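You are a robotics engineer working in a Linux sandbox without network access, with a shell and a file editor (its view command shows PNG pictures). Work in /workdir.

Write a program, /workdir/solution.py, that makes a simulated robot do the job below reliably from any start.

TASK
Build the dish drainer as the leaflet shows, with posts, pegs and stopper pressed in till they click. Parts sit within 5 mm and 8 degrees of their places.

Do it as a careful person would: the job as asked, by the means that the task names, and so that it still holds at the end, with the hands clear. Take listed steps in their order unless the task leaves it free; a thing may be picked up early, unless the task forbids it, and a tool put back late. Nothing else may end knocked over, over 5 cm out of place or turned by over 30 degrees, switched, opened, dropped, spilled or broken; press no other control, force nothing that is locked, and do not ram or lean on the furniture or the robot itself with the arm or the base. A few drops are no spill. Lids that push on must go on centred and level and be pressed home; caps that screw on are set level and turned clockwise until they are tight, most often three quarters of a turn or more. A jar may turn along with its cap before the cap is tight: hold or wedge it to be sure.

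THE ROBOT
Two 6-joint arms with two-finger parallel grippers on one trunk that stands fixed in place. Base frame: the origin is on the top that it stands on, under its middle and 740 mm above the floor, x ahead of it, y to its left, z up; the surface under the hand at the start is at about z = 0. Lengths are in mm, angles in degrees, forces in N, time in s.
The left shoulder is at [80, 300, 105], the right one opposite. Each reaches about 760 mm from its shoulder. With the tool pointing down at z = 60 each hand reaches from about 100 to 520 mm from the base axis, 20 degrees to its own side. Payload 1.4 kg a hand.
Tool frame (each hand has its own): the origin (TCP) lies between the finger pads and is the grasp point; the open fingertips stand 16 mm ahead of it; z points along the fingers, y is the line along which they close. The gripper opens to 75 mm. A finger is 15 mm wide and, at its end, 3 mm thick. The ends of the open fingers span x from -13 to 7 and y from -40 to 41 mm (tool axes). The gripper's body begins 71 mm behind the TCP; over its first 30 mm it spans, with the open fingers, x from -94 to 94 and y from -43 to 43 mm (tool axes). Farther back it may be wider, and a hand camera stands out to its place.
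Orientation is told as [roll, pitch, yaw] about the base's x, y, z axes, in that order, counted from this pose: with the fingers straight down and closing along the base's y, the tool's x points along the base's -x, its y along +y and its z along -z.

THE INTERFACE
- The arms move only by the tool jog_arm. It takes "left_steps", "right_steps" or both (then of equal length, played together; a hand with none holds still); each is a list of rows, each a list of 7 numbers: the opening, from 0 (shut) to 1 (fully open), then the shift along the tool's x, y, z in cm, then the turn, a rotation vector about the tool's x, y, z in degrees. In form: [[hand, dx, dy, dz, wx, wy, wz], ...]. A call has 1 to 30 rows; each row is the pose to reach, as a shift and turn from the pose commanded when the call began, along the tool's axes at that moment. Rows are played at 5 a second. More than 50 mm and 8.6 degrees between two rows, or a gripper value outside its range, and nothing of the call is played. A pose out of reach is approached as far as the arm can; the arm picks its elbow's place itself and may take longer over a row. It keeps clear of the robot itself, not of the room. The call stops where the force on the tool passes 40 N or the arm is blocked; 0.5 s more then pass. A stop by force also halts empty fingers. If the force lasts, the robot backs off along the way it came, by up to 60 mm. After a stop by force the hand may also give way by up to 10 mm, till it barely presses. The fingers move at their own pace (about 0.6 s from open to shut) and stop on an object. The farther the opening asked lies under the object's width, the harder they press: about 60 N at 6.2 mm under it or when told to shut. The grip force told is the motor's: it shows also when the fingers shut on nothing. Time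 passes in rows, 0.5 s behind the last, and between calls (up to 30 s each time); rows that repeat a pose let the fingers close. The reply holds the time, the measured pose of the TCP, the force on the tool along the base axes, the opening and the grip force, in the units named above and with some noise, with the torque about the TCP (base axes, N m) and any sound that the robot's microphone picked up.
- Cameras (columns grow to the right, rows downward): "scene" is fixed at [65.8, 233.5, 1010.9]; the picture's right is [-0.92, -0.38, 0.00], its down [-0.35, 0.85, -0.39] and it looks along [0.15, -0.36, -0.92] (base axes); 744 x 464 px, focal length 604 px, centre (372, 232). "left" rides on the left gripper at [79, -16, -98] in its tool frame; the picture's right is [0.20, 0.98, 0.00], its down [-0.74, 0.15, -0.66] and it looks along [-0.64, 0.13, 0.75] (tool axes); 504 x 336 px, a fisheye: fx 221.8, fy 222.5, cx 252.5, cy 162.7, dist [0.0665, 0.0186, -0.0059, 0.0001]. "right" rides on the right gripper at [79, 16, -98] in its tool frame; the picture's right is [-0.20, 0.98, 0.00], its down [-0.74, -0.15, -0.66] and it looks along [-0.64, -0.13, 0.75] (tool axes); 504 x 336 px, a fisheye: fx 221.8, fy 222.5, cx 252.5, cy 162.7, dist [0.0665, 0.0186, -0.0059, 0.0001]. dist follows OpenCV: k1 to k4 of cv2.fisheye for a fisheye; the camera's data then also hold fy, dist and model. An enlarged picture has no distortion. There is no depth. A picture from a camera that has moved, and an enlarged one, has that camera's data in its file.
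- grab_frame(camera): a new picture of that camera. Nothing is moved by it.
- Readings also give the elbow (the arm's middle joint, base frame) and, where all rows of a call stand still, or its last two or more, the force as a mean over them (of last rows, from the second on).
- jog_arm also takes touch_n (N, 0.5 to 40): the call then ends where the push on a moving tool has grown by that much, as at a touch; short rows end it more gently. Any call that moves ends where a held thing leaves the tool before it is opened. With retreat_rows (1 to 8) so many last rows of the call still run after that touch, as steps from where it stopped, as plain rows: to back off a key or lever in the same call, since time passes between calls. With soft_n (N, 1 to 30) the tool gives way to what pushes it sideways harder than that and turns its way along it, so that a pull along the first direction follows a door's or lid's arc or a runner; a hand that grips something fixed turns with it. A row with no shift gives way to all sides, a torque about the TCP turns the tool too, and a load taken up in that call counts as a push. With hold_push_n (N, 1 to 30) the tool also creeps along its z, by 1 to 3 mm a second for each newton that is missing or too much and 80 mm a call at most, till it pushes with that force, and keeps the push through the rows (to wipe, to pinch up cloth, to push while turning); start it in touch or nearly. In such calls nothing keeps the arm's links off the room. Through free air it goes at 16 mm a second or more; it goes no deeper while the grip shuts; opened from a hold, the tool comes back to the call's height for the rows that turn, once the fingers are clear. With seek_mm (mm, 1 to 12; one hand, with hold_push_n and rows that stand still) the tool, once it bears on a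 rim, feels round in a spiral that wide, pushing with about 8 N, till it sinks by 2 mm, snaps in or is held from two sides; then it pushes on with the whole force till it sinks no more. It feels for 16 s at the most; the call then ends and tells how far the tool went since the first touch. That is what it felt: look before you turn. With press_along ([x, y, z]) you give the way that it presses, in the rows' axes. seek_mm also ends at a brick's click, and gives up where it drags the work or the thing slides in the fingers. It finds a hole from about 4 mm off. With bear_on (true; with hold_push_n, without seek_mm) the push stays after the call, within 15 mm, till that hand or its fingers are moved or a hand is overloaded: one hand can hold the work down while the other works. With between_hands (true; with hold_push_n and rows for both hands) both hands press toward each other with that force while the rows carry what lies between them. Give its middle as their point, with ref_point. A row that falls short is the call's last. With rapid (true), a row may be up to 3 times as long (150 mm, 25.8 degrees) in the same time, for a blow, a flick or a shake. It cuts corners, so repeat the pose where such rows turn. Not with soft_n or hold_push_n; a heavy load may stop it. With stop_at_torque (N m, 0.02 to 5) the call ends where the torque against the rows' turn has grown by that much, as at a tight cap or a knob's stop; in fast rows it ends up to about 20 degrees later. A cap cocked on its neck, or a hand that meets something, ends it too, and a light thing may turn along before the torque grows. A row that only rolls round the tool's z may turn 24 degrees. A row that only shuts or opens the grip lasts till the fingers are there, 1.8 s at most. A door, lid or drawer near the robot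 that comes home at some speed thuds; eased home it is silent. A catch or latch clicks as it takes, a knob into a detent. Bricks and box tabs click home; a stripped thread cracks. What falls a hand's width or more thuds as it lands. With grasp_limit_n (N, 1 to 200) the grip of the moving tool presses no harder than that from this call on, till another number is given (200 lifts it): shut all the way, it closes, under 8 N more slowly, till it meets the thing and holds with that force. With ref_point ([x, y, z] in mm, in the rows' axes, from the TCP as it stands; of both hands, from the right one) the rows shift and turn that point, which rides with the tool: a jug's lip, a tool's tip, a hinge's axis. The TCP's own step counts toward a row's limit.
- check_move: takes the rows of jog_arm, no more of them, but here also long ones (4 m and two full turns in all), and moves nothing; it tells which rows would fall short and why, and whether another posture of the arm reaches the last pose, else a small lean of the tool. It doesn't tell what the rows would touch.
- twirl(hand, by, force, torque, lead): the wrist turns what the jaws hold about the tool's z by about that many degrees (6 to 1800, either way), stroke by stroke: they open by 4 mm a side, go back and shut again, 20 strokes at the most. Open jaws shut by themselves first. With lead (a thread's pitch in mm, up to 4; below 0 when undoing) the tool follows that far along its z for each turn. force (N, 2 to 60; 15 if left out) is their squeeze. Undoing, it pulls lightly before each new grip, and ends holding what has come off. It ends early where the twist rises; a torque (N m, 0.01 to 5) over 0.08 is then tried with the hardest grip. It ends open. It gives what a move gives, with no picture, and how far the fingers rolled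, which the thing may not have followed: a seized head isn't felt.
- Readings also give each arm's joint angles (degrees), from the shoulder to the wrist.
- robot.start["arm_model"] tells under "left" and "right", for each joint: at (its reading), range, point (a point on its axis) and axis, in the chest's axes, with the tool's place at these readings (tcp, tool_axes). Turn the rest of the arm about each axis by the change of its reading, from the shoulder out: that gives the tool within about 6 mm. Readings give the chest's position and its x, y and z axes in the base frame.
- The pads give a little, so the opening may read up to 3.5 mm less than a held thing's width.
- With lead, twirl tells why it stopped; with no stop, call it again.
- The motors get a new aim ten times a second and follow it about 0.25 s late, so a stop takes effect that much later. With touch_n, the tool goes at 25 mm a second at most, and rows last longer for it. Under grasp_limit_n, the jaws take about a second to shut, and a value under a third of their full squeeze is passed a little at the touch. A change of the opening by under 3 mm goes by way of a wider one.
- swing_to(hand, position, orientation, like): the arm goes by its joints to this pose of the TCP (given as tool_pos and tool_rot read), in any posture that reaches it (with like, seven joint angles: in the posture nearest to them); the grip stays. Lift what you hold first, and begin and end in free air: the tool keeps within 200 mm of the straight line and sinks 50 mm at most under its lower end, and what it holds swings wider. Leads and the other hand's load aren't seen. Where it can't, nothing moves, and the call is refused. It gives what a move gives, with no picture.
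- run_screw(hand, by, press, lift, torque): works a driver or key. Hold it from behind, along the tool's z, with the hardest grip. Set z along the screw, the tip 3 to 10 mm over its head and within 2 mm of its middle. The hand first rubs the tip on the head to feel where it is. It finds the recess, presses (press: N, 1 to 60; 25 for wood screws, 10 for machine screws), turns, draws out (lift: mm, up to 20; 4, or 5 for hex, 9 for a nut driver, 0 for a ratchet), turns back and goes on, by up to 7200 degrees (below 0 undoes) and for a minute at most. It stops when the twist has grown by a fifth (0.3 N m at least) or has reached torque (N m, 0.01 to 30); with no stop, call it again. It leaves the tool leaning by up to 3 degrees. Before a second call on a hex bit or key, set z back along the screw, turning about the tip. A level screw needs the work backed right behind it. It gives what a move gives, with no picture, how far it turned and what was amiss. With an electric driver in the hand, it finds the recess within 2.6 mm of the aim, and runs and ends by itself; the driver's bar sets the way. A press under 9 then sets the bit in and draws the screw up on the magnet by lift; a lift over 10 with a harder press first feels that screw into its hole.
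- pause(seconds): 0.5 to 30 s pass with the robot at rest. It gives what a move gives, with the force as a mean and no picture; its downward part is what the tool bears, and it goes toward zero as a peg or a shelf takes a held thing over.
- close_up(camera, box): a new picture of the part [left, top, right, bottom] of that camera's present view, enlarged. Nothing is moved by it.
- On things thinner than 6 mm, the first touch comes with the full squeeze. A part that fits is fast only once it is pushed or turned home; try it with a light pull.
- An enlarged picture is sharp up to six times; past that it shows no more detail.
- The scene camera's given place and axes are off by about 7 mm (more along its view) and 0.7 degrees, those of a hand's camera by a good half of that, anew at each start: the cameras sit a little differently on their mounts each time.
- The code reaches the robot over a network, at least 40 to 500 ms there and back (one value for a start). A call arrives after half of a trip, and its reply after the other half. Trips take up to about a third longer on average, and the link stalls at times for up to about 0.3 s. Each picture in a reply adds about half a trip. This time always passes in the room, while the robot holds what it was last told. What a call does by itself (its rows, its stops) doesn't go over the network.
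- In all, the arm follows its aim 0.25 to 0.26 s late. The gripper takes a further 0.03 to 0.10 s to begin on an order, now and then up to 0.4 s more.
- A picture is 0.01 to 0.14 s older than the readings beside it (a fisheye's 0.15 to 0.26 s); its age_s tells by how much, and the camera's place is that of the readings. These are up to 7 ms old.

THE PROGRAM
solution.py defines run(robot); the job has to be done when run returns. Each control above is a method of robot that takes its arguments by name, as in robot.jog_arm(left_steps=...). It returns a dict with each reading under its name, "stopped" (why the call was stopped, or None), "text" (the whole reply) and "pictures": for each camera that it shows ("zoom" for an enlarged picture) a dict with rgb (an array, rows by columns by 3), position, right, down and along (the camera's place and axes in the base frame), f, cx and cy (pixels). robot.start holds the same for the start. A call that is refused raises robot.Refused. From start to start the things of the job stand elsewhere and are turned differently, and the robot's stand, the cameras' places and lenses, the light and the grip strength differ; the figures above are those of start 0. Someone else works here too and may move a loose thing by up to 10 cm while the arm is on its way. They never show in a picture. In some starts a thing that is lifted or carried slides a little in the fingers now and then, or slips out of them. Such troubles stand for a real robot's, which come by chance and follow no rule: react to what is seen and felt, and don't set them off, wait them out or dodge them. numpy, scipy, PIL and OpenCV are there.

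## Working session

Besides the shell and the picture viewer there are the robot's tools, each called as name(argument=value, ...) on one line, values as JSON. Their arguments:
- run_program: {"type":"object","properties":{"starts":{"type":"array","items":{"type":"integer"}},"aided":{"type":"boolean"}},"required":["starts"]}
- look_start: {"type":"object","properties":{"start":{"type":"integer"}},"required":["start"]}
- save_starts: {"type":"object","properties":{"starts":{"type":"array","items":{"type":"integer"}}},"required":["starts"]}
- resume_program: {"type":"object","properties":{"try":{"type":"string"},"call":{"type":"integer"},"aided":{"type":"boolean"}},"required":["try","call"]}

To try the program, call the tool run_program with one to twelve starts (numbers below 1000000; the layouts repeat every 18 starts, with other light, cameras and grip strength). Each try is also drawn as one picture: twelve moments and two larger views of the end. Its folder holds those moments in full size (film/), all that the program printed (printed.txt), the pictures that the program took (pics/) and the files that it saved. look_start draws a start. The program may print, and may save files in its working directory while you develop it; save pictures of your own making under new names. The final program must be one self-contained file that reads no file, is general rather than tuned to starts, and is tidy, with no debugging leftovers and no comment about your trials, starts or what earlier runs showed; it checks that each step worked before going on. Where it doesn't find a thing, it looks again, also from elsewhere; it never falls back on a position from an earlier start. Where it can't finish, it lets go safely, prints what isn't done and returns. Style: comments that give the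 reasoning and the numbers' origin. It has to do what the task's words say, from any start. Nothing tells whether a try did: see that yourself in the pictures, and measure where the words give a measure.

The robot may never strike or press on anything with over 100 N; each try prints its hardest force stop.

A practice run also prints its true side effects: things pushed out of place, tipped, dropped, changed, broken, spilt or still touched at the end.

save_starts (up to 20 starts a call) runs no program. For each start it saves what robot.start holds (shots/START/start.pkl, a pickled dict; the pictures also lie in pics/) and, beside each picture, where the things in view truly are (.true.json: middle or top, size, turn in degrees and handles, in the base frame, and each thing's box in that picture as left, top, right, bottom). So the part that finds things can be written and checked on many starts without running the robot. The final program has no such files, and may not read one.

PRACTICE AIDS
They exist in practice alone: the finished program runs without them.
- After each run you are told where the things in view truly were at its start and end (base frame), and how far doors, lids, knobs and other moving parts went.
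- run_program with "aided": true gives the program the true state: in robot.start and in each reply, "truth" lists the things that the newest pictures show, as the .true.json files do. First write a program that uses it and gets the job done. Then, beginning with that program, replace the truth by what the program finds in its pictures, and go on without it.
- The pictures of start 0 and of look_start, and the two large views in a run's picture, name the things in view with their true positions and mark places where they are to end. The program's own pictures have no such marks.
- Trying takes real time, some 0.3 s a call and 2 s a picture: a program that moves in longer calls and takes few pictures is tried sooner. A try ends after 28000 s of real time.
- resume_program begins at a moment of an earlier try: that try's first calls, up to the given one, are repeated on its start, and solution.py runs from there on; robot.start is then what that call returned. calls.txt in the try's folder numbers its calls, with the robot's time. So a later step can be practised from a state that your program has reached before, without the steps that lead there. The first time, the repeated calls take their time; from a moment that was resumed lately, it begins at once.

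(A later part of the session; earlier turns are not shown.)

```bash
cd /workdir && cat src/a_base.py src/b_vision.py
```

```text
import copy
import math
from functools import cache, cached_property

import numpy as np
import cv2
from scipy.linalg import block_diag
from scipy.spatial.distance import cdist
from scipy.spatial.transform import Rotation

# ---------------------------------------------------------------- rigid motions


def rot(vec):
    """Rotation matrix of a rotation vector in radians."""
    return cv2.Rodrigues(np.asarray(vec, float).reshape(3, 1))[0]


def rotvec(R):
    v = 0.5 * np.array([R[2, 1] - R[1, 2], R[0, 2] - R[2, 0], R[1, 0] - R[0, 1]])
    sine, cosine = math.sqrt(v @ v), 0.5 * (R[0, 0] + R[1, 1] + R[2, 2] - 1)
    if cosine < -0.9:  # near half a turn, v loses the axis
        return Rotation.from_matrix(R[:3, :3]).as_rotvec()
    return v * math.atan2(sine, cosine) / max(sine, 1e-15)


def pose(p=(0, 0, 0), R=None):
    T = np.eye(4)
    T[:3, 3] = p
    if R is not None:
        T[:3, :3] = R
    return T


def inv(T):
    return pose(-T[:3, :3].T @ T[:3, 3], T[:3, :3].T)


def apply(T, pts):
    return np.asarray(pts, float) @ T[:3, :3].T + T[:3, 3]


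def rz(deg):
    return rot([0, 0, math.radians(deg)])


def ry(deg):
    return rot([0, math.radians(deg), 0])


def rx(deg):
    return rot([math.radians(deg), 0, 0])


def flat(x, y, yaw=0.0, z=0.0):
    """Pose of an upright thing."""
    return pose([x, y, z], rz(yaw))


def yaw_of(T):
    return math.degrees(math.atan2(T[1, 0], T[0, 0]))


def wrap(deg, period=360.0):
    return (deg + period / 2) % period - period / 2


def unit(v):
    v = np.asarray(v, float)
    return v / np.maximum(np.linalg.norm(v, axis=-1, keepdims=True), 1e-9)


def gap(A, B):
    """Distance (mm) and angle (degrees) between two poses."""
    return (float(np.linalg.norm(A[:3, 3] - B[:3, 3])),
            math.degrees(np.linalg.norm(rotvec(A[:3, :3].T @ B[:3, :3]))))


def blend(A, B, s):
    R = A[:3, :3] @ rot(s * rotvec(A[:3, :3].T @ B[:3, :3]))
    return pose(A[:3, 3] + s * (B[:3, 3] - A[:3, 3]), R)


def raised(T, dz):
    return pose([0, 0, dz]) @ T


DOWN = np.diag([-1.0, 1.0, -1.0])  # the tool's axes at roll = pitch = yaw = 0


def read_pose(reply, hand):
    R = Rotation.from_euler('xyz', reply[hand + '_tool_rot'], degrees=True).as_matrix()
    return pose(reply[hand + '_tool_pos'], R @ DOWN)


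def tool_pose(p, yaw, lean=0.0):
    """Tool at p with its back towards heading `yaw`; `lean` swings the fingers that way."""
    return pose(p, rz(yaw) @ ry(-lean) @ DOWN)


# ---------------------------------------------------------------- pictures

def soft(x, lo, hi):
    """0 at lo, 1 at hi."""
    return np.clip((x - lo) / (hi - lo), 0, 1)


class View:
    """One picture with its lens. Colours are scaled so that the grey table is about 1, 1, 1."""

    def __init__(self, pic, gain=None):
        self.f = np.array([pic['f'], pic.get('fy', pic['f'])])
        self.c = np.array([pic['cx'], pic['cy']]) - 0.5  # arrays count from a pixel's middle
        self.dist = pic.get('dist') if pic.get('model') == 'fisheye' else None
        self.given = self.placed(pic)
        self.rgb = np.asarray(pic['rgb'])
        self.h, self.w = self.rgb.shape[:2]
        # The lens blurs light, not pixel values: edges are placed in linear light (gamma 2.2).
        img = cv2.GaussianBlur((self.rgb.astype(np.float32) / 255) ** 2.2, (0, 0), 0.6) ** (1 / 2.2) * 255
        self.gain = self.grey_of(img) if gain is None else gain
        self.img = (img / self.gain).astype(np.float32)
        self.light = self.img ** 2.2
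        self.maps = {}

    @staticmethod
    def placed(pic):
        U, _, V = np.linalg.svd(np.array([pic['right'], pic['down'], pic['along']], float).T)
        return pose(pic['position'], U @ V)

    @staticmethod
    def grey_of(img):
        px = img[::3, ::3].reshape(-1, 3)
        px = px[px.min(1) > 25]
        grey = np.ones(3)
        for spread in (0.3, 0.15, 0.08):
            rel = px / grey
            near = px[np.ptp(rel, axis=1) < spread * rel.max(1)]
            if len(near) < 50:
                break
            near = near[near.sum(1) >= np.percentile(near.sum(1), 50)]
            grey = np.median(near / near.mean(1, keepdims=True), 0)
            level = np.percentile(near.mean(1), 35)
        return (grey * level).astype(np.float32)

    def project(self, P):
        P = np.asarray(P, float)
        if self.dist is None:
            return P[..., :2] / np.maximum(P[..., 2:], 1.0) * self.f + self.c
        r = np.maximum(np.hypot(P[..., 0], P[..., 1]), 1e-9)
        th = np.minimum(np.arctan2(r, P[..., 2]), 1.5)
        bent = th * np.polyval(list(self.dist[::-1]) + [1.0], th * th)
        return P[..., :2] * (bent / r)[..., None] * self.f + self.c

    def rays(self, uv):
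        xy = (np.asarray(uv, float) - self.c) / self.f
        if self.dist is None:
            return unit(np.concatenate([xy, np.ones_like(xy[..., :1])], -1))
        bent = np.maximum(np.linalg.norm(xy, axis=-1, keepdims=True), 1e-9)
        th = bent.copy()
        for _ in range(8):
            th = bent / np.polyval(list(self.dist[::-1]) + [1.0], th * th)
        return np.concatenate([xy / bent * np.sin(th), np.cos(th)], -1)

    def inside(self, uv, margin=3):
        ok = ((uv[..., 0] > margin) & (uv[..., 0] < self.w - 1 - margin)
              & (uv[..., 1] > margin) & (uv[..., 1] < self.h - 1 - margin))
        if self.dist is not None:  # the fisheye's image circle ends short of the corners
            ok &= np.linalg.norm(uv - self.c, axis=-1) < 0.5 * self.w - margin - 2
        return ok

    def colour(self, name):
        """How much each pixel looks like that material, 0 to 1."""
        if name not in self.maps:
            self.maps[name] = colour_score(self.img, name).astype(np.float32)
        return self.maps[name]


def colour_score(c, name):
    r, g, b = c[..., 0], c[..., 1], c[..., 2]
    top = np.maximum(np.maximum(r, g), b) + 0.05
    low = np.minimum(np.minimum(r, g), b)
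    if name == 'teal':
        return soft((np.minimum(g, b) - r) / top, 0.12, 0.25) * soft((b - g) / top, 0.2, 0.1)
    if name == 'yellow':
        return soft((np.minimum(r, g) - b) / top, 0.25, 0.42) * soft((r - g) / top, 0.3, 0.2)
    if name == 'purple':
        return soft((b - g) / top, 0.18, 0.35) * soft((r - g) / top, 0.03, 0.12) * soft((b - r) / top, 0.0, 0.1)
    if name == 'pink':
        return soft((r - g) / top, 0.15, 0.32) * soft((b - g) / top, 0.0, 0.07) * soft((r - b) / top, 0.0, 0.1)
    if name == 'wood':
        return (soft((r - b) / top, 0.15, 0.3) * soft((g - b) / top, 0.0, 0.07)
                * soft((r - g) / top, 0.1, 0.2) * soft((r - g) / top, 0.6, 0.5))
    if name == 'blue':
        return soft((b - r) / top, 0.35, 0.5) * soft((b - g) / top, 0.15, 0.25) * soft((g - r) / top, 0.05, 0.15)
    if name == 'paper':
        return soft(low, 0.5, 0.9) * soft((r - b) / top, 0.0, 0.05) * soft((r - b) / top, 0.3, 0.2)
    if name == 'white':
        return soft(low, 0.6, 1.1) * soft(1 - low / top, 0.35, 0.2)
    if name == 'pale':  # white in the hand's shadow
        return soft(low, 0.45, 0.8) * soft(1 - low / top, 0.35, 0.2)
    if name == 'grey':  # white in deep shadow, tinged by the tray
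        return soft(low, 0.2, 0.35) * soft(1 - low / top, 0.5, 0.35)
    if name == 'tinged':  # a coloured part near the tray, which it mirrors
        return soft((g - r) / top, 0.38, 0.2)
    if name == 'black':
        return soft(top, 0.8, 0.55) * soft(top - low, 0.3, 0.2)
    raise ValueError(name)


# For each kind of edge: the material on its inner side, and the mix of r, g, b that is larger
# there than outside. A linear mix puts the steepest point of a blurred edge at the true edge.
# Any other kind is the outline of that material: a change of colour, with none of it outside.
EDGE_KINDS = {
    'teal top': ('teal', (0.4, 0.4, 0.4)), 'pink top': ('pink', (0.3, 0.5, 0.4)),
    'wood': ('wood', (1.5, 0.0, -1.5)), 'white': ('pale', (0.5, 0.1, 0.4)),
    'white on teal': ('grey', (2.0, -0.55, -0.5)), 'black': ('black', (-0.33, -0.33, -0.33)),
    'paper': ('paper', (1.5, 0.5, -1.5)), 'teal': ('teal', (-1.0, 0.5, 0.5)),
}


def look_up(img, uv):
    uv = np.asarray(uv, np.float32)
    flat_uv = uv.reshape(uv.shape[0], -1, 2)
    out = cv2.remap(img, flat_uv, None, cv2.INTER_LINEAR, borderMode=cv2.BORDER_REPLICATE)
    return out.reshape(uv.shape[:-1] + img.shape[2:])


# ---------------------------------------------------------------- shapes

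def ring(r, z, n=32, at=(0, 0)):
    a = np.arange(n) * 2 * np.pi / n
    return np.stack([at[0] + r * np.cos(a), at[1] + r * np.sin(a), np.full(n, float(z))], 1)


def oblong(hx, hy, z, corner=0.0, at=(0, 0)):
    """Counter-clockwise rectangle with rounded corners."""
    pts = []
    for k, (sx, sy) in enumerate(((1, 1), (-1, 1), (-1, -1), (1, -1))):
        for a in (np.linspace(0, np.pi / 2, 5) if corner else [0]):
            pts.append([at[0] + sx * (hx - corner) + corner * np.cos(a + k * np.pi / 2),
                        at[1] + sy * (hy - corner) + corner * np.sin(a + k * np.pi / 2), z])
    return np.array(pts, float)


def turned(*profile):
    """Convex turned piece from (radius, height) pairs."""
    return np.vstack([ring(r, z) for r, z in profile])


def block(hx, hy, z0, z1, at=(0, 0)):
    return np.vstack([oblong(hx, hy, z0, at=at), oblong(hx, hy, z1, at=at)])


def along_loop(loop, step):
    """Points and tangents, evenly spread round a closed polygon."""
    seg = np.roll(loop, -1, 0) - loop
    ends = np.cumsum(np.linalg.norm(seg, axis=1))
    n = max(int(ends[-1] / step), 6)
    s = (np.arange(n) + 0.5) * ends[-1] / n
    i = np.searchsorted(ends, s)
    tangent = unit(seg[i])
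    return loop[i] + seg[i] - tangent * (ends[i] - s)[:, None], tangent


class Shape:
    """A thing's look: convex pieces, whose outline is used, and sharp edges of faces that look up.

    A face loop runs counter-clockwise round a face, clockwise round a hole in it.
    """

    def __init__(self, colour, pieces, faces=(), outline=True, low=False):
        self.colour, self.pieces, self.faces = colour, list(pieces), list(faces)
        self.outline, self.low = outline, low


class Body:
    """Shapes at their poses, seen as one rigid thing."""

    def __init__(self, *members):
        self.members = [(m, np.eye(4)) if isinstance(m, Shape) else m for m in members]


def outline_of(piece, T):
    """The corners of a convex piece that form its outline, seen from the origin of T's frame."""
    P = apply(T, piece)
    mid = unit(unit(P).mean(0))
    depth = P @ mid
    if depth.min() < 1.0:
        return None
    a = unit(np.cross(mid, [0.3, 0.9, 0.1]))
    xy = np.stack([P @ a, P @ np.cross(mid, a)], 1) / depth[:, None]
    return piece[cv2.convexHull(xy.astype(np.float32), returnPoints=False)[:, 0]]


def silhouettes(view, shape, S):
    """For each piece of a shape at camera-frame pose S: its distance, its outline, and that in pixels."""
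    found = []
    for piece in shape.pieces:
        loop = outline_of(piece, S)
        if loop is not None:
            # A fisheye bends long edges, so these get points in between.
            dense = np.linspace(loop, np.roll(loop, -1, 0), 8 if np.ptp(loop, axis=0).max() > 40 else 1, False, axis=1)
            uv = view.project(apply(S, dense.reshape(-1, 3)))
            far = np.linalg.norm(apply(S, piece.mean(0))) + 1e4 * shape.low
            found.append((far, loop, np.round(np.clip(uv, -4000, 4000) * 16).astype(np.int32)))
    return found


def edge_points(view, body, T, others=(), blocked=None, spacing=3.5, most=900):
    """The visible edge points of `body` at camera-frame pose T: places, tangents and kinds.

    All pieces, also those of `others` (colour, silhouettes), are painted far to near to tell what is hidden.
    """
    layers = [(s.colour, silhouettes(view, s, T @ L)) for s, L in body.members] + list(others)
    X, tan, kind, owner, sharp = [], [], [], [], []
    for k, (shape, L) in enumerate(body.members):
        eye = inv(T @ L)[:3, 3]
        loops = [(loop, shape.colour, False) for _, loop, _ in layers[k][1] if shape.outline]
        loops += [(loop[::-1], name, True) for loop, name in shape.faces if eye[2] > loop[0, 2] + 5]
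        for loop, name, is_face in loops:
            p, t = along_loop(loop, spacing * max(np.linalg.norm(eye), 60.0) / view.f[0])
            X.append(apply(L, p))
            tan.append(t @ L[:3, :3].T)
            kind += [name] * len(p)
            owner += [k + 1] * len(p)
            sharp += [is_face] * len(p)
    if not X:
        return np.zeros((0, 3)), np.zeros((0, 3)), np.array([], str)
    ids = np.zeros((view.h, view.w), np.uint8)
    paint = [(far, k + 1, uv) for k, (_, pieces) in enumerate(layers) for far, _, uv in pieces]
    for _, k, uv in sorted(paint, key=lambda item: -item[0]):
        cv2.fillPoly(ids, [uv], k, shift=4)
    if blocked is not None:
        ids[blocked] = 255
    X, tan, kind, owner, sharp = np.vstack(X), np.vstack(tan), np.array(kind), np.array(owner), np.array(sharp)
    uv, normal = edge_pixels(view, T, X, tan)
    ok = view.inside(uv) & (apply(T, X)[:, 2] > 5)

    def id_at(offset):
        px = np.round(uv + offset * normal).astype(int)
        return ids[np.clip(px[:, 1], 0, view.h - 1), np.clip(px[:, 0], 0, view.w - 1)]

    inner, outer = id_at(-1.5), id_at(2.2)
    colours = np.array([''] + [colour for colour, _ in layers] + [''] * (255 - len(layers)))
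    ok &= (inner == owner) & (outer != 255)
    ok &= np.where(sharp, (outer == owner) | (outer == 0) | (colours[outer] == 'teal'),
                   colours[outer] != colours[owner])
    kind = np.where((kind == 'white') & (colours[outer] == 'teal'), 'white on teal', kind)
    kind = np.where(np.isin(kind, ('pink', 'purple', 'yellow')) & (colours[outer] == 'teal'), 'tinged', kind)
    keep = np.flatnonzero(ok)
    if len(keep) > most:
        keep = keep[np.linspace(0, len(keep) - 1, most).astype(int)]
    return X[keep], tan[keep], kind[keep]


def edge_pixels(view, T, X, tan):
    """Pixels and outward normals; loops run clockwise in the picture, so outward is to the left."""
    uv = view.project(apply(T, X))
    d = unit(view.project(apply(T, X + 0.2 * tan)) - uv)
    return uv, np.stack([d[:, 1], -d[:, 0]], 1)


def nudged(T, x):
    """T after a shift x[:3] and a turn x[3:] along its own axes."""
    return T @ pose(x[:3], rot(x[3:]))


def twist(A, B):
    """The nudge that takes A to B."""
    D = inv(A) @ B
    return np.r_[D[:3, 3], rotvec(D)]


def adjoint(T):
    """Maps a small motion along the axes of T's own frame to the frame that T is given in."""
    R, p = T[:3, :3], T[:3, 3]
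    A = np.zeros((6, 6))
    A[:3, :3] = A[3:, 3:] = R
    A[:3, 3:] = np.cross(p, R.T).T
    return A


def spread(shift, turn):
    """Covariance of a pose that is unsure by `shift` (mm) and `turn` (degrees)."""
    return np.diag(np.r_[np.broadcast_to(shift, 3), np.radians(np.broadcast_to(turn, 3))] ** 2)


def moved_to(cov, T):
    """A covariance along the axes of T's own frame, for the frame that T is given in."""
    return adjoint(T) @ cov @ adjoint(T).T


def pixel_rates(view, T, X):
    """How each point's pixel moves with a nudge of T: points by 2 by 6."""
    uv = view.project(apply(T, X))
    steps = np.diag([0.01] * 3 + [1e-4] * 3)
    return np.stack([(view.project(apply(nudged(T, s), X)) - uv) / s.sum() for s in steps], -1)


def find_edges(view, uv, normal, kind, reach):
    """Along each normal, the offset to the best edge of its kind, and that edge's strength."""
    s = np.arange(-reach - 2.5, reach + 2.51, 0.5)
    line = uv[:, None] + s[None, :, None] * normal[:, None]
    side = np.stack([-normal[:, 1], normal[:, 0]], 1)[:, None]
    light = sum(look_up(view.light, line + k * side) for k in (-0.8, 0, 0.8)) / 3
    c = light ** (1 / 2.2)
    slope = np.zeros((len(uv), len(s) - 8))
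    right = np.zeros_like(slope)
    for name in set(kind):
        m = kind == name
        colour, mix = EDGE_KINDS.get(name, (name, None))
        drop = light[m][:, 3:-5] - light[m][:, 5:-3]
        score = colour_score(c[m], colour)
        right[m] = np.maximum(score[:, :-8], score[:, 1:-7])
        if mix is None:  # dark channels count for more, as they do in the picture's values
            usual = c[m].mean(1, keepdims=True) + 0.15
            slope[m] = np.linalg.norm(drop * (usual.max(-1, keepdims=True) / usual) ** 1.2, axis=-1)
            right[m] *= 1 - np.minimum(score[:, 8:], score[:, 7:-1])
        else:
            slope[m] = drop @ np.array(mix, np.float32)
        if name == 'teal top':  # beyond it lies more of the tray or a hole
            right[m] *= np.maximum(score, soft(c[m].max(-1), 0.45, 0.3))[:, 8:]
    s = s[4:-4]
    peak = (slope[:, 1:-1] >= slope[:, :-2]) & (slope[:, 1:-1] > slope[:, 2:])
    power = np.where(peak, slope[:, 1:-1], 0) * right[:, 1:-1] / (2.2 * c.max(-1)[:, 5:-5] ** 1.2 + 0.05)
    best = np.argmax(np.sqrt(np.maximum(power, 0)) * np.exp(-0.5 * (s[1:-1] / reach) ** 2), 1)
    rows = np.arange(len(uv))
    a, b, d = (slope[rows, best + k] for k in range(3))
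    offset = s[best + 1] + 0.25 * (a - d) / np.minimum(a - 2 * b + d, -1e-6)
    return np.clip(offset, -reach, reach), power[rows, best]


class Fit:
    """A body's pose in the camera's frame, and the share and count of its `total` edge points that matched.

    `info` and `pull` are what the picture alone tells: curvature and slope of its log-likelihood at T.
    """

    def __init__(self, T, info=None, pull=None, share=0.0, count=0, total=0):
        self.T, self.info, self.pull = T, info, pull
        self.share, self.count, self.total = share, count, total
        self.surprise = 0.0  # the squared number of standard deviations from the expected pose

    def shows(self, least=0.45):
        return self.share > least and self.count >= 10

    def denies(self):
        """Enough of the body should be in sight, and it isn't."""
        return self.share < 0.3 and self.total >= 20


def refine(view, body, T, prior, cov, others=(), blocked=None, reaches=(6, 4, 2.5, 2, 2)):
    """Pulls the model's edges onto the picture's, held by the prior pose and its covariance."""
    hold = np.linalg.inv(cov + 1e-12 * np.eye(6))
    px = max(view.f[0] / 450, 1.0) if view.dist is None else 1.0
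    for k, reach in enumerate(reaches):
        if k % 2 == 0:
            X, tan, kind = edge_points(view, body, T, others, blocked)
        if len(X) < 8:
            return Fit(T)
        uv, normal = edge_pixels(view, T, X, tan)
        offset, power = find_edges(view, uv, normal, kind, reach * px)
        J = np.einsum('ni,nij->nj', normal, pixel_rates(view, T, X))
        trust = soft(power, 0.015, 0.07)
        back, x = twist(T, prior), np.zeros(6)
        for scale in (0.6, 0.35, 0.22):
            miss = offset - J @ x
            # Neighbouring points share their errors, so each counts as 0.7 px of noise.
            w = trust / (1 + (miss / (scale * reach * px)) ** 2) ** 2 / (0.7 * px) ** 2
            info = J.T @ (J * w[:, None])
            x = np.linalg.solve(info + hold, J.T @ (w * offset) + hold @ back)
        T = nudged(T, x)
    hit = (np.abs(offset - J @ x) < 0.9 * px) & (trust > 0.3)
    return Fit(T, info, J.T @ (w * (offset - J @ x)), float(hit.mean()), int(hit.sum()), len(hit))


def guesses(view, body, prior, cov, others=(), blocked=None, keep=4):
    """Likely poses: random draws from the prior, scored on blurred edges and drawn again more narrowly."""
    X, tan, kind = edge_points(view, body, prior, others, blocked, most=260)
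    if len(X) < 8:
        return []
    rng = np.random.default_rng(1)
    uv, normal = edge_pixels(view, prior, X, tan)
    J = pixel_rates(view, prior, X)
    root = np.linalg.cholesky(cov + 1e-12 * np.eye(6))
    moves = J @ root
    metric = np.einsum('nij,nik->jk', moves, moves) / len(X)
    sizes, axes = np.linalg.eigh(metric)
    z, width = rng.normal(size=(1500, 6)) * 1.2, math.sqrt(sizes[-1])
    if width < 1.5:  # within the reach of a plain refinement
        return []
    seen = np.ones((view.h, view.w), np.float32) if blocked is None else (~blocked).astype(np.float32)
    for blur in np.geomspace(max(width / 3.5, 1.5), 1.2, 3):
        at = uv + (z @ moves.reshape(-1, 6).T).reshape(len(z), -1, 2)
        score = -0.004 * len(X) * (z ** 2).sum(1)
        for name in set(kind):
            m = kind == name
            colour, mix = EDGE_KINDS.get(name, (name, None))
            level = 0.5 * view.colour(colour) if mix is None or name in ('teal', 'wood') else view.img @ np.float32(mix)
            level = cv2.GaussianBlur(level, (0, 0), blur)
            there = cv2.GaussianBlur(view.colour(colour) * seen, (0, 0), blur)
            step = blur * normal[m]
            drop = look_up(level, at[:, m] - step) - look_up(level, at[:, m] + step)
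            score += (np.tanh(drop / 0.15) * look_up(there, at[:, m] - step) * view.inside(at[:, m], 0)).sum(1)
        ranked, best = z[np.argsort(-score)[:300]], []
        while len(ranked) and len(best) < 12:
            best.append(ranked[0])
            d = ranked - ranked[0]
            ranked = ranked[np.einsum('ni,ij,nj->n', d, metric, d) > (2 * blur) ** 2]
        jitter = axes * np.minimum(0.7, 0.8 * blur / np.sqrt(np.maximum(sizes, 1e-9)))
        z = np.repeat(best, 80, 0)
        z += rng.normal(size=z.shape) @ jitter.T * (np.arange(len(z)) % 80 > 0)[:, None]
    return [nudged(prior, root @ b) for b in best[:keep]]


def locate(view, body, prior, cov, others=(), blocked=None):
    """The best fit of a body near its prior pose."""
    hold = np.linalg.inv(cov + 1e-12 * np.eye(6))
    fits = [refine(view, body, T, prior, cov, others, blocked)
            for T in [prior] + guesses(view, body, prior, cov, others, blocked)]
    for fit in fits:
        x = twist(prior, fit.T)
        fit.surprise = x @ hold @ x
    # Beyond a hundred, more edge points are no more proof: they share their errors.
    weight = 100 / max(100, *(fit.total for fit in fits))
    return max(fits, key=lambda fit: weight * fit.count * (0.5 + fit.share) - 0.7 * fit.surprise)
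```

```bash
cd /workdir && cat src/c_parts.py src/d_arm.py
```

```text
# ---------------------------------------------------------------- the kit
# All sizes are in mm, measured in close-ups. A part's origin is the middle of its foot, z is up.
# On the tray, x runs along its length towards the cups.

TRAY_TOP = 21.0   # top of the sockets and of the two hole strips
TRAY_CORNERS = [(sx * 143.0, sy * 83.0) for sx in (1, -1) for sy in (1, -1)]
TRAY_BOSSES = [(51.0, y) for y in (48.0, 0.0, -48.0)]
TRAY_SLOTS = [-118.0 + 27.0 * i for i in range(6)]
TRAY_POCKETS = [(104.0, 34.0), (104.0, -34.0)]
LEG = 40.0        # half the distance between a hoop's legs
PLUG = 14.0       # length of the plug under a post, a peg, the stopper or a hoop's leg
SHOULDER = 61.0   # height of a seated post's shoulder, which carries the rails
PIN_TOP = 92.0
RAIL = 14.0       # a rail's height; it is 18 wide
LEAFLET_LEAN = 31.5
JAR_LID = 105.0   # mean height of the lids of the neighbouring kit's jars
BENCH = 785.0     # from those jars to the wall on the right
HOLDER_PLACES = [flat(-132 + 44 * i, 0, z=7) for i in range(7)]  # one empty hole, four posts, two pegs
RACK_PLACES = [flat(-90 + 36 * i, 0, z=7) for i in range(6)]
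# The leaflet's steps 2 to 8. The hoops go in from the right, so that the hand has room on its left.
SEATS = ([('stopper', flat(*TRAY_BOSSES[1], z=7))]
         + [('hoop', flat(x, 0, z=7)) for x in TRAY_SLOTS[::-1]]
         + [('post', flat(*at, z=7)) for at in TRAY_CORNERS]
         + [('peg', flat(*at, z=7)) for at in TRAY_BOSSES[::2]]
         + [('cup', flat(*at, z=5)) for at in TRAY_POCKETS]
         + [('long rail', flat(0, y, 0, SHOULDER)) for y in (83, -83)]
         + [('short rail', flat(x, 0, 90, SHOULDER + RAIL)) for x in (143, -143)])
# How far each part goes down from where it meets its hole or pin.
DEPTH = {'stopper': PLUG, 'post': PLUG, 'peg': PLUG, 'hoop': PLUG, 'cup': 12.0,
         'long rail': PIN_TOP - SHOULDER, 'short rail': PIN_TOP - SHOULDER - RAIL}
PLUGGED = ('stopper', 'post', 'peg')
RAILS = {'long rail': 308.0, 'short rail': 188.0}  # lengths; the holes are 11 from the ends
STEADY = ('cup', *RAILS)  # these can be stood on the table
# The points that have to find a hole or a pin, and how far off they may be: the hole's mouth less the tip.
TIPS = {kind: np.zeros((1, 3)) for kind in PLUGGED}
TIPS.update({'hoop': np.array([[0, LEG, 0], [0, -LEG, 0]]), 'cup': np.array([[20, 24, 0], [-20, -24, 0]])})
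TIPS.update({kind: np.array([[s * (length / 2 - 11), 0, 0] for s in (1, -1)]) for kind, length in RAILS.items()})
CATCH = {'stopper': 2.2, 'post': 2.2, 'peg': 2.2, 'hoop': 1.6, 'cup': 2.2, 'long rail': 2.3, 'short rail': 2.3}
# How a part stands in its hole or on its pins: a hoop may lean sideways, a cup may turn a little.
IN_HOLE = {kind: spread((0.4, 0.4, 0.3), (0.7, 0.7, 0)) for kind in PLUGGED}
IN_HOLE.update({'hoop': spread((0.4, 0.35, 0.3), (0.25, 2.5, 0.4)), 'cup': spread((1.2, 1.2, 0.3), (0.4, 0.4, 2))})
CLICKED = spread((0.15, 0.15, 0.1), (0.2, 0.2, 0))
IN_HOLE.update({kind: spread((0.6, 0.6, 0.4), (1.0, 0.3, 0.3)) for kind in RAILS})


def lying(height, middle, turn):
    """A part turned over, with the point `middle` up its axis at that height above the origin."""
    return pose((0, 0, height), turn) @ pose((0, 0, -middle))


# The ways in which a part comes to rest after a fall.
FALLEN = {
    'stopper': [lying(10, 20, ry(100.4)), lying(19, 19, ry(180))],
    'post': [lying(8, 42, ry(90))], 'peg': [lying(7.9, 53, ry(91))], 'hoop': [lying(5, 42, ry(90))],
    'cup': [lying(22, 40, ry(88)), lying(26, 40, ry(88) @ rz(90)), lying(40, 40, ry(180))],
    **dict.fromkeys(RAILS, [lying(9, RAIL / 2, rx(90))]),
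}


def tray_shape():
    faces = []
    for y in (LEG, -LEG):
        faces.append(oblong(79.5, 9, TRAY_TOP, at=(-50.5, y)))
        faces += [ring(4.5, TRAY_TOP, at=(x, y))[::-1] for x in TRAY_SLOTS]
    for at in TRAY_POCKETS:
        faces += [oblong(24.8, 28.8, 16.9, at=at), oblong(22.25, 26.25, 16.9, at=at)[::-1]]
    for at in TRAY_CORNERS + TRAY_BOSSES:
        faces += [ring(10.4, TRAY_TOP, at=at), ring(5.95, TRAY_TOP, at=at)[::-1]]
    hull = np.vstack([oblong(155, 95, 0, 11.5), oblong(159.8, 99.9, 16.5, 11.5)])
    return Shape('teal', [hull], [(face, 'teal top') for face in faces], low=True)


def arch(*half):
    """A hoop's centre line from its one half, given as (y, z) pairs."""
    return np.array([(0, y, z) for y, z in half] + [(0, -y, z) for y, z in half[::-1]], float)


def hoop_shape():
    path = arch((LEG, 15.3), (LEG, 40), (39.9, 52), (37.1, 61), (33, 67.2), (28.2, 71.4), (20, 74.9), (10, 75.5))
    a = np.arange(12)[:, None] * np.pi / 6
    rings = [p + 4.85 * (np.cos(a) * [1, 0, 0] + np.sin(a) * np.cross(d, [1, 0, 0]))
             for p, d in zip(path, unit(np.gradient(path, axis=0)))]
    tips = [turned((3, 0), (3.7, 2.5), (3.7, 15.3)) + [0, y, 0] for y in (LEG, -LEG)]
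    return Shape('white', [np.vstack(rings[i:i + 2]) for i in range(len(rings) - 1)] + tips)


def rail_shape(length, outline):
    holes = [ring(4.85, RAIL, at=(s * (length / 2 - 11), 0))[::-1] for s in (1, -1)]
    faces = [oblong(length / 2, 8.95, RAIL)] + holes
    return Shape('white', [block(length / 2, 9, 0, RAIL)], [(face, 'white') for face in faces], outline)


def board_shape(hx, hy, height, radius, holes):
    faces = [oblong(hx, hy, height)] + [ring(radius, height, at=at)[::-1] for at in holes]
    return Shape('wood', [block(hx, hy, 0, height)], [(face, 'wood') for face in faces], outline=False, low=True)


def cup_shape():
    wall = np.vstack([oblong(18.7, 22.8, 0, 5), oblong(20.5, 24.6, 2.5, 7), oblong(23.1, 27, 79, 7), oblong(22.1, 26, 80, 6)])
    return Shape('pink', [wall], [(oblong(20.6, 24.6, 78.8, 5)[::-1], 'pink top')])


PLUG_PIECE = turned((3.8, 0), (5, 1.9), (5, PLUG))
SHAPES = {
    'tray': tray_shape(),
    'rack': board_shape(106, 53, 20, 4.5, [(T[0, 3], y) for T in RACK_PLACES for y in (LEG, -LEG)]),
    'holder': board_shape(150, 18, 21, 5.5, [T[:2, 3] for T in HOLDER_PLACES]),
    'stopper': Shape('black', [PLUG_PIECE, turned((10.5, PLUG), (10.5, 18)), turned((7.2, 18), (7.2, 36), (6, 38))]),
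    'hoop': hoop_shape(),
    'post': Shape('yellow', [PLUG_PIECE, turned((8, PLUG), (8, 54)), turned((4.1, 54), (4.1, 82), (2.5, 85))]),
    'peg': Shape('purple', [PLUG_PIECE, turned((8.5, PLUG), (7, 99.5), (6, 103), (2.8, 105.8))]),
    'cup': cup_shape(),
    **{kind: rail_shape(length, True) for kind, length in RAILS.items()},
    **{'laid ' + kind: rail_shape(length, False) for kind, length in RAILS.items()},  # its sides are as grey as the table
    'jar': Shape('blue', [turned((31, 0), (31, 105), (25, 110))]),
    'leaflet': Shape('paper', [block(0.5, 210, 0, 297) @ ry(LEAFLET_LEAN).T], low=True),  # A3
}
# What shows of a part that stands in a hole.
SHAPES.update({'sunk ' + kind: Shape(SHAPES[kind].colour,
                                     [np.maximum(p, [-np.inf, -np.inf, DEPTH[kind]]) for p in SHAPES[kind].pieces],
                                     SHAPES[kind].faces) for kind in PLUGGED + ('hoop', 'cup')})


def finger_pieces(opening):
    """The two fingers in the tool's frame, as the hand camera sees them."""
    tip = np.array([[6.4, -0.1, 14.5], [6.3, 3, 15.6], [-5.4, 0, 14.6], [-5, 3.7, 16]])
    waist = np.array([[6.2, 8, -12], [9.7, 1, -12.1], [-29.4, 0.7, -12.1]])
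    root = np.array([[-56.8, 3.1, -58], [6, 27.4, -58], [-10.9, 2, -58], [-58.9, 30, -58]])
    return [(np.vstack(p) + [0, opening / 2, 0]) * [1, side, 1]
            for side in (1, -1) for p in ((tip, waist), (waist, root))]


# For keeping clear of them, things are sets of rounded boxes: (pose, half sizes, radius).

def slab(centre, half, r=0.0, R=None):
    return pose(centre, R), np.array(half, float) - r, r


def rod(a, b, r):
    a, b = np.array(a, float), np.array(b, float)
    z = unit(b - a)
    x = unit(np.cross(z, [0.3, 0.9, 0.1]))
    return slab((a + b) / 2, [r, r, r + np.linalg.norm(b - a) / 2], r, np.stack([x, np.cross(z, x), z], 1))


def rods(path, r):
    return [rod(a, b, r) for a, b in zip(path, path[1:])]


SOLIDS = {
    'tray': [slab((0, 0, 2), (158, 98, 2))] + [slab((*at, 9), (25, 29, 8)) for at in TRAY_POCKETS]
            + [slab((*at, 11), (10.4, 10.4, 10), 5) for at in TRAY_CORNERS + TRAY_BOSSES]
            + [piece for s in (1, -1) for piece in (slab((s * 157.5, 0, 9), (2.5, 100, 8)),
                                                    slab((0, s * 97.5, 9), (160, 2.5, 8)),
                                                    slab((-50.5, s * LEG, 11), (79.5, 9, 10)))],
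    'rack': [slab((0, 0, 10), (106, 53, 10))],
    'holder': [slab((0, 0, 10.5), (150, 18, 10.5))],
    'stopper': [rod((0, 0, 5), (0, 0, 12), 5), rod((0, 0, 20), (0, 0, 31), 7.2)]
               + rods(ring(8.5, 16, 8)[[*range(8), 0]], 2),
    'hoop': rods(arch((LEG, 5), (LEG, 55), (33, 68), (20, 75)), 5),
    'post': [rod((0, 0, 5), (0, 0, 12), 5), rod((0, 0, 20), (0, 0, 48), 8), rod((0, 0, 54), (0, 0, 81), 4)],
    'peg': [rod((0, 0, 5), (0, 0, 12), 5), rod((0, 0, 20), (0, 0, 98), 8)],
    'cup': [slab((s * 21.5, 0, 40), (1.5, 27, 40), 1.5) for s in (1, -1)]
           + [slab((0, s * 25.5, 40), (23, 1.5, 40), 1.5) for s in (1, -1)],
    **{kind: [slab((0, 0, 7), (length / 2, 9, 7), 3)] for kind, length in RAILS.items()},
    'jar': [slab((0, 0, 50), (19, 32, 62), 12, rz(turn)) for turn in (0, 60, 120)],
    'leaflet': [slab(ry(LEAFLET_LEAN) @ [20, 0, 150], (22, 212, 150), 0, ry(LEAFLET_LEAN))],
}


# ---------------------------------------------------------------- the arms' build
# Lengths and limits follow from robot.start["arm_model"]. The six angles (base, shoulder, elbow,
# wrist pitch, wrist roll, spin) are counted from the pose in which all links point straight up.

BASES = {'left': np.array([60.0, 300, 0]), 'right': np.array([60.0, -300, 0])}
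SHOULDER_AT, UPPER, FORE, WRIST = (20.0, 0.0, 105.0), 264.0, 252.3, 73.7
TOOL_AT = np.array([44.0, 0.0, 166.3])
CHAIN = [((0, 0, 0), 2), (SHOULDER_AT, 1), ((0, 0, UPPER), 1), ((0, 0, FORE), 1), ((0, 0, WRIST), 0), ((0, 0, 0), 2)]
JOINT_LOW = np.radians([-148, -88, 12, -74, -88, -118])   # the elbow stays short of straight
JOINT_HIGH = np.radians([148, 118, 161, 101.8, 88, 118])


def links(base, q):
    """Frames of the six joints and of the tool, for one set of angles or a stack of them."""
    T, frames = pose(base), []
    for k, (step, axis) in enumerate(CHAIN):
        turn = np.tile(pose(step), q.shape[:-1] + (1, 1))
        i, j = (axis + 1) % 3, (axis + 2) % 3
        turn[..., i, i] = turn[..., j, j] = np.cos(q[..., k])
        turn[..., j, i] = np.sin(q[..., k])
        turn[..., i, j] = -turn[..., j, i]
        T = T @ turn
        frames.append(T)
    return frames + [T @ pose(TOOL_AT)]


def angles(base, T):
    """The angles that put the tool at T (or a stack of poses). Out of reach, the elbow's is 0."""
    R = T[..., :3, :3]
    W = T[..., :3, 3] - R @ TOOL_AT - base
    heading = np.arctan2(W[..., 1], W[..., 0])
    c, s = np.cos(heading)[..., None], np.sin(heading)[..., None]
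    ahead, side = c * R[..., 0, :] + s * R[..., 1, :], c * R[..., 1, :] - s * R[..., 0, :]
    pitch = np.arctan2(ahead[..., 2], R[..., 2, 2]) % (2 * np.pi)
    r = np.hypot(W[..., 0], W[..., 1]) - WRIST * np.sin(pitch) - SHOULDER_AT[0]
    z = W[..., 2] - WRIST * np.cos(pitch) - SHOULDER_AT[2]
    elbow = np.arccos(np.clip((r * r + z * z - UPPER ** 2 - FORE ** 2) / (2 * UPPER * FORE), -1, 1))
    shoulder = np.arctan2(r, z) - np.arctan2(FORE * np.sin(elbow), UPPER + FORE * np.cos(elbow))
    return np.stack([heading, shoulder, elbow, pitch - shoulder - elbow,
                     -np.arcsin(np.clip(side[..., 2], -1, 1)), np.arctan2(side[..., 0], side[..., 1])], -1)


def leeway(q):
    """Degrees to the nearest joint limit."""
    return np.degrees(np.minimum(q - JOINT_LOW, JOINT_HIGH - q).min(-1))


def lifted(base, q, height):
    """The posture with the hand that much higher by the shoulder alone, which works from anywhere."""
    return q - np.eye(6)[1] * height / np.linalg.norm((links(base, q)[6][:3, 3] - base)[:2])


def finger_balls(opening):
    """The fingers as balls (x, y, z, radius) in the tool's frame; they slant back and thicken upward."""
    balls = []
    for z in (14, 9, 3, -4, -12, -21, -32, -44, -57):
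        back, front, thick = (np.interp(z, (-58, -12, 16), v) for v in ((-59, -29, -5), (6, 10, 6), (29, 8, 3.5)))
        r = thick / 2
        for x in np.linspace(back + r, front - r, max(int((front - back) / max(1.3 * thick, 5)), 2) + 1):
            balls += [(x, side * (opening / 2 + r), z, r) for side in (1, -1)]
    return np.array(balls)


def palm_balls(opening, side):
    """The gripper's body with its slides, the stick and the camera, and the motor behind them."""
    wide = max(43.0, opening / 2 + 42) - 14
    return np.array([(x, y, -86, 18) for x in (-76, -44, -10) for y in np.linspace(-wide, wide, 5)]
                    + [(x, -side * 16, -108, 15) for x in (10, 35, 60)] + [(84, -side * 16, -102, 24)]
                    + [(-44, 0, z, 38) for z in (-118, -155)])


# Balls along the links, each in the frame of the joint that carries it.
LINK_BALLS = {1: [(0, 0, z, 42) for z in (40, 85, 130, 175, 220)],
              2: [(0, 0, 0, 52), (-45, 0, 45, 50)] + [(-50 + 10 * k, 0, 95 + 38 * k, 40) for k in range(4)],
              3: [(0, 0, 0, 44), (-45, 0, 25, 35), (-40, 0, 74, 38), (-72, 0, 74, 34)]}


def carried(T, balls):
    """Balls given in the frame T, or in each of a stack of frames."""
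    balls = np.asarray(balls, float)
    centres = balls[:, :3] @ np.swapaxes(T[..., :3, :3], -1, -2) + T[..., None, :3, 3]
    return np.concatenate([centres, np.broadcast_to(balls[:, 3:], centres.shape[:-1] + (1,))], -1)


def part_balls(kind):
    balls = []
    for T, half, r in SOLIDS[kind]:
        axes = [np.linspace(-h, h, int(2 * h / max(2 * r, 20)) + 2) if h > 0 else [0] for h in half]
        balls += [(*p, r) for p in apply(T, np.stack(np.meshgrid(*axes), -1).reshape(-1, 3))]
    return np.array(balls)


# The arms' feet with their plates, and the mast between them.
FEET = {name: [slab(b + [0, 0, 3], (36, 100, 3)), slab(b + [0, 0, 35], (40, 40, 35), 10),
               rod(b + [0, 0, 70], b + [0, 0, 100], 52)] for name, b in BASES.items()}
MAST = [rod((0, 0, 0), (0, 0, 30), 52), rod((0, 0, 60), (0, 0, 90), 36), rod((0, 0, 90), (-155, 0, 550), 24),
        slab((-130, 0, 650), (80, 80, 80), 40)]
```

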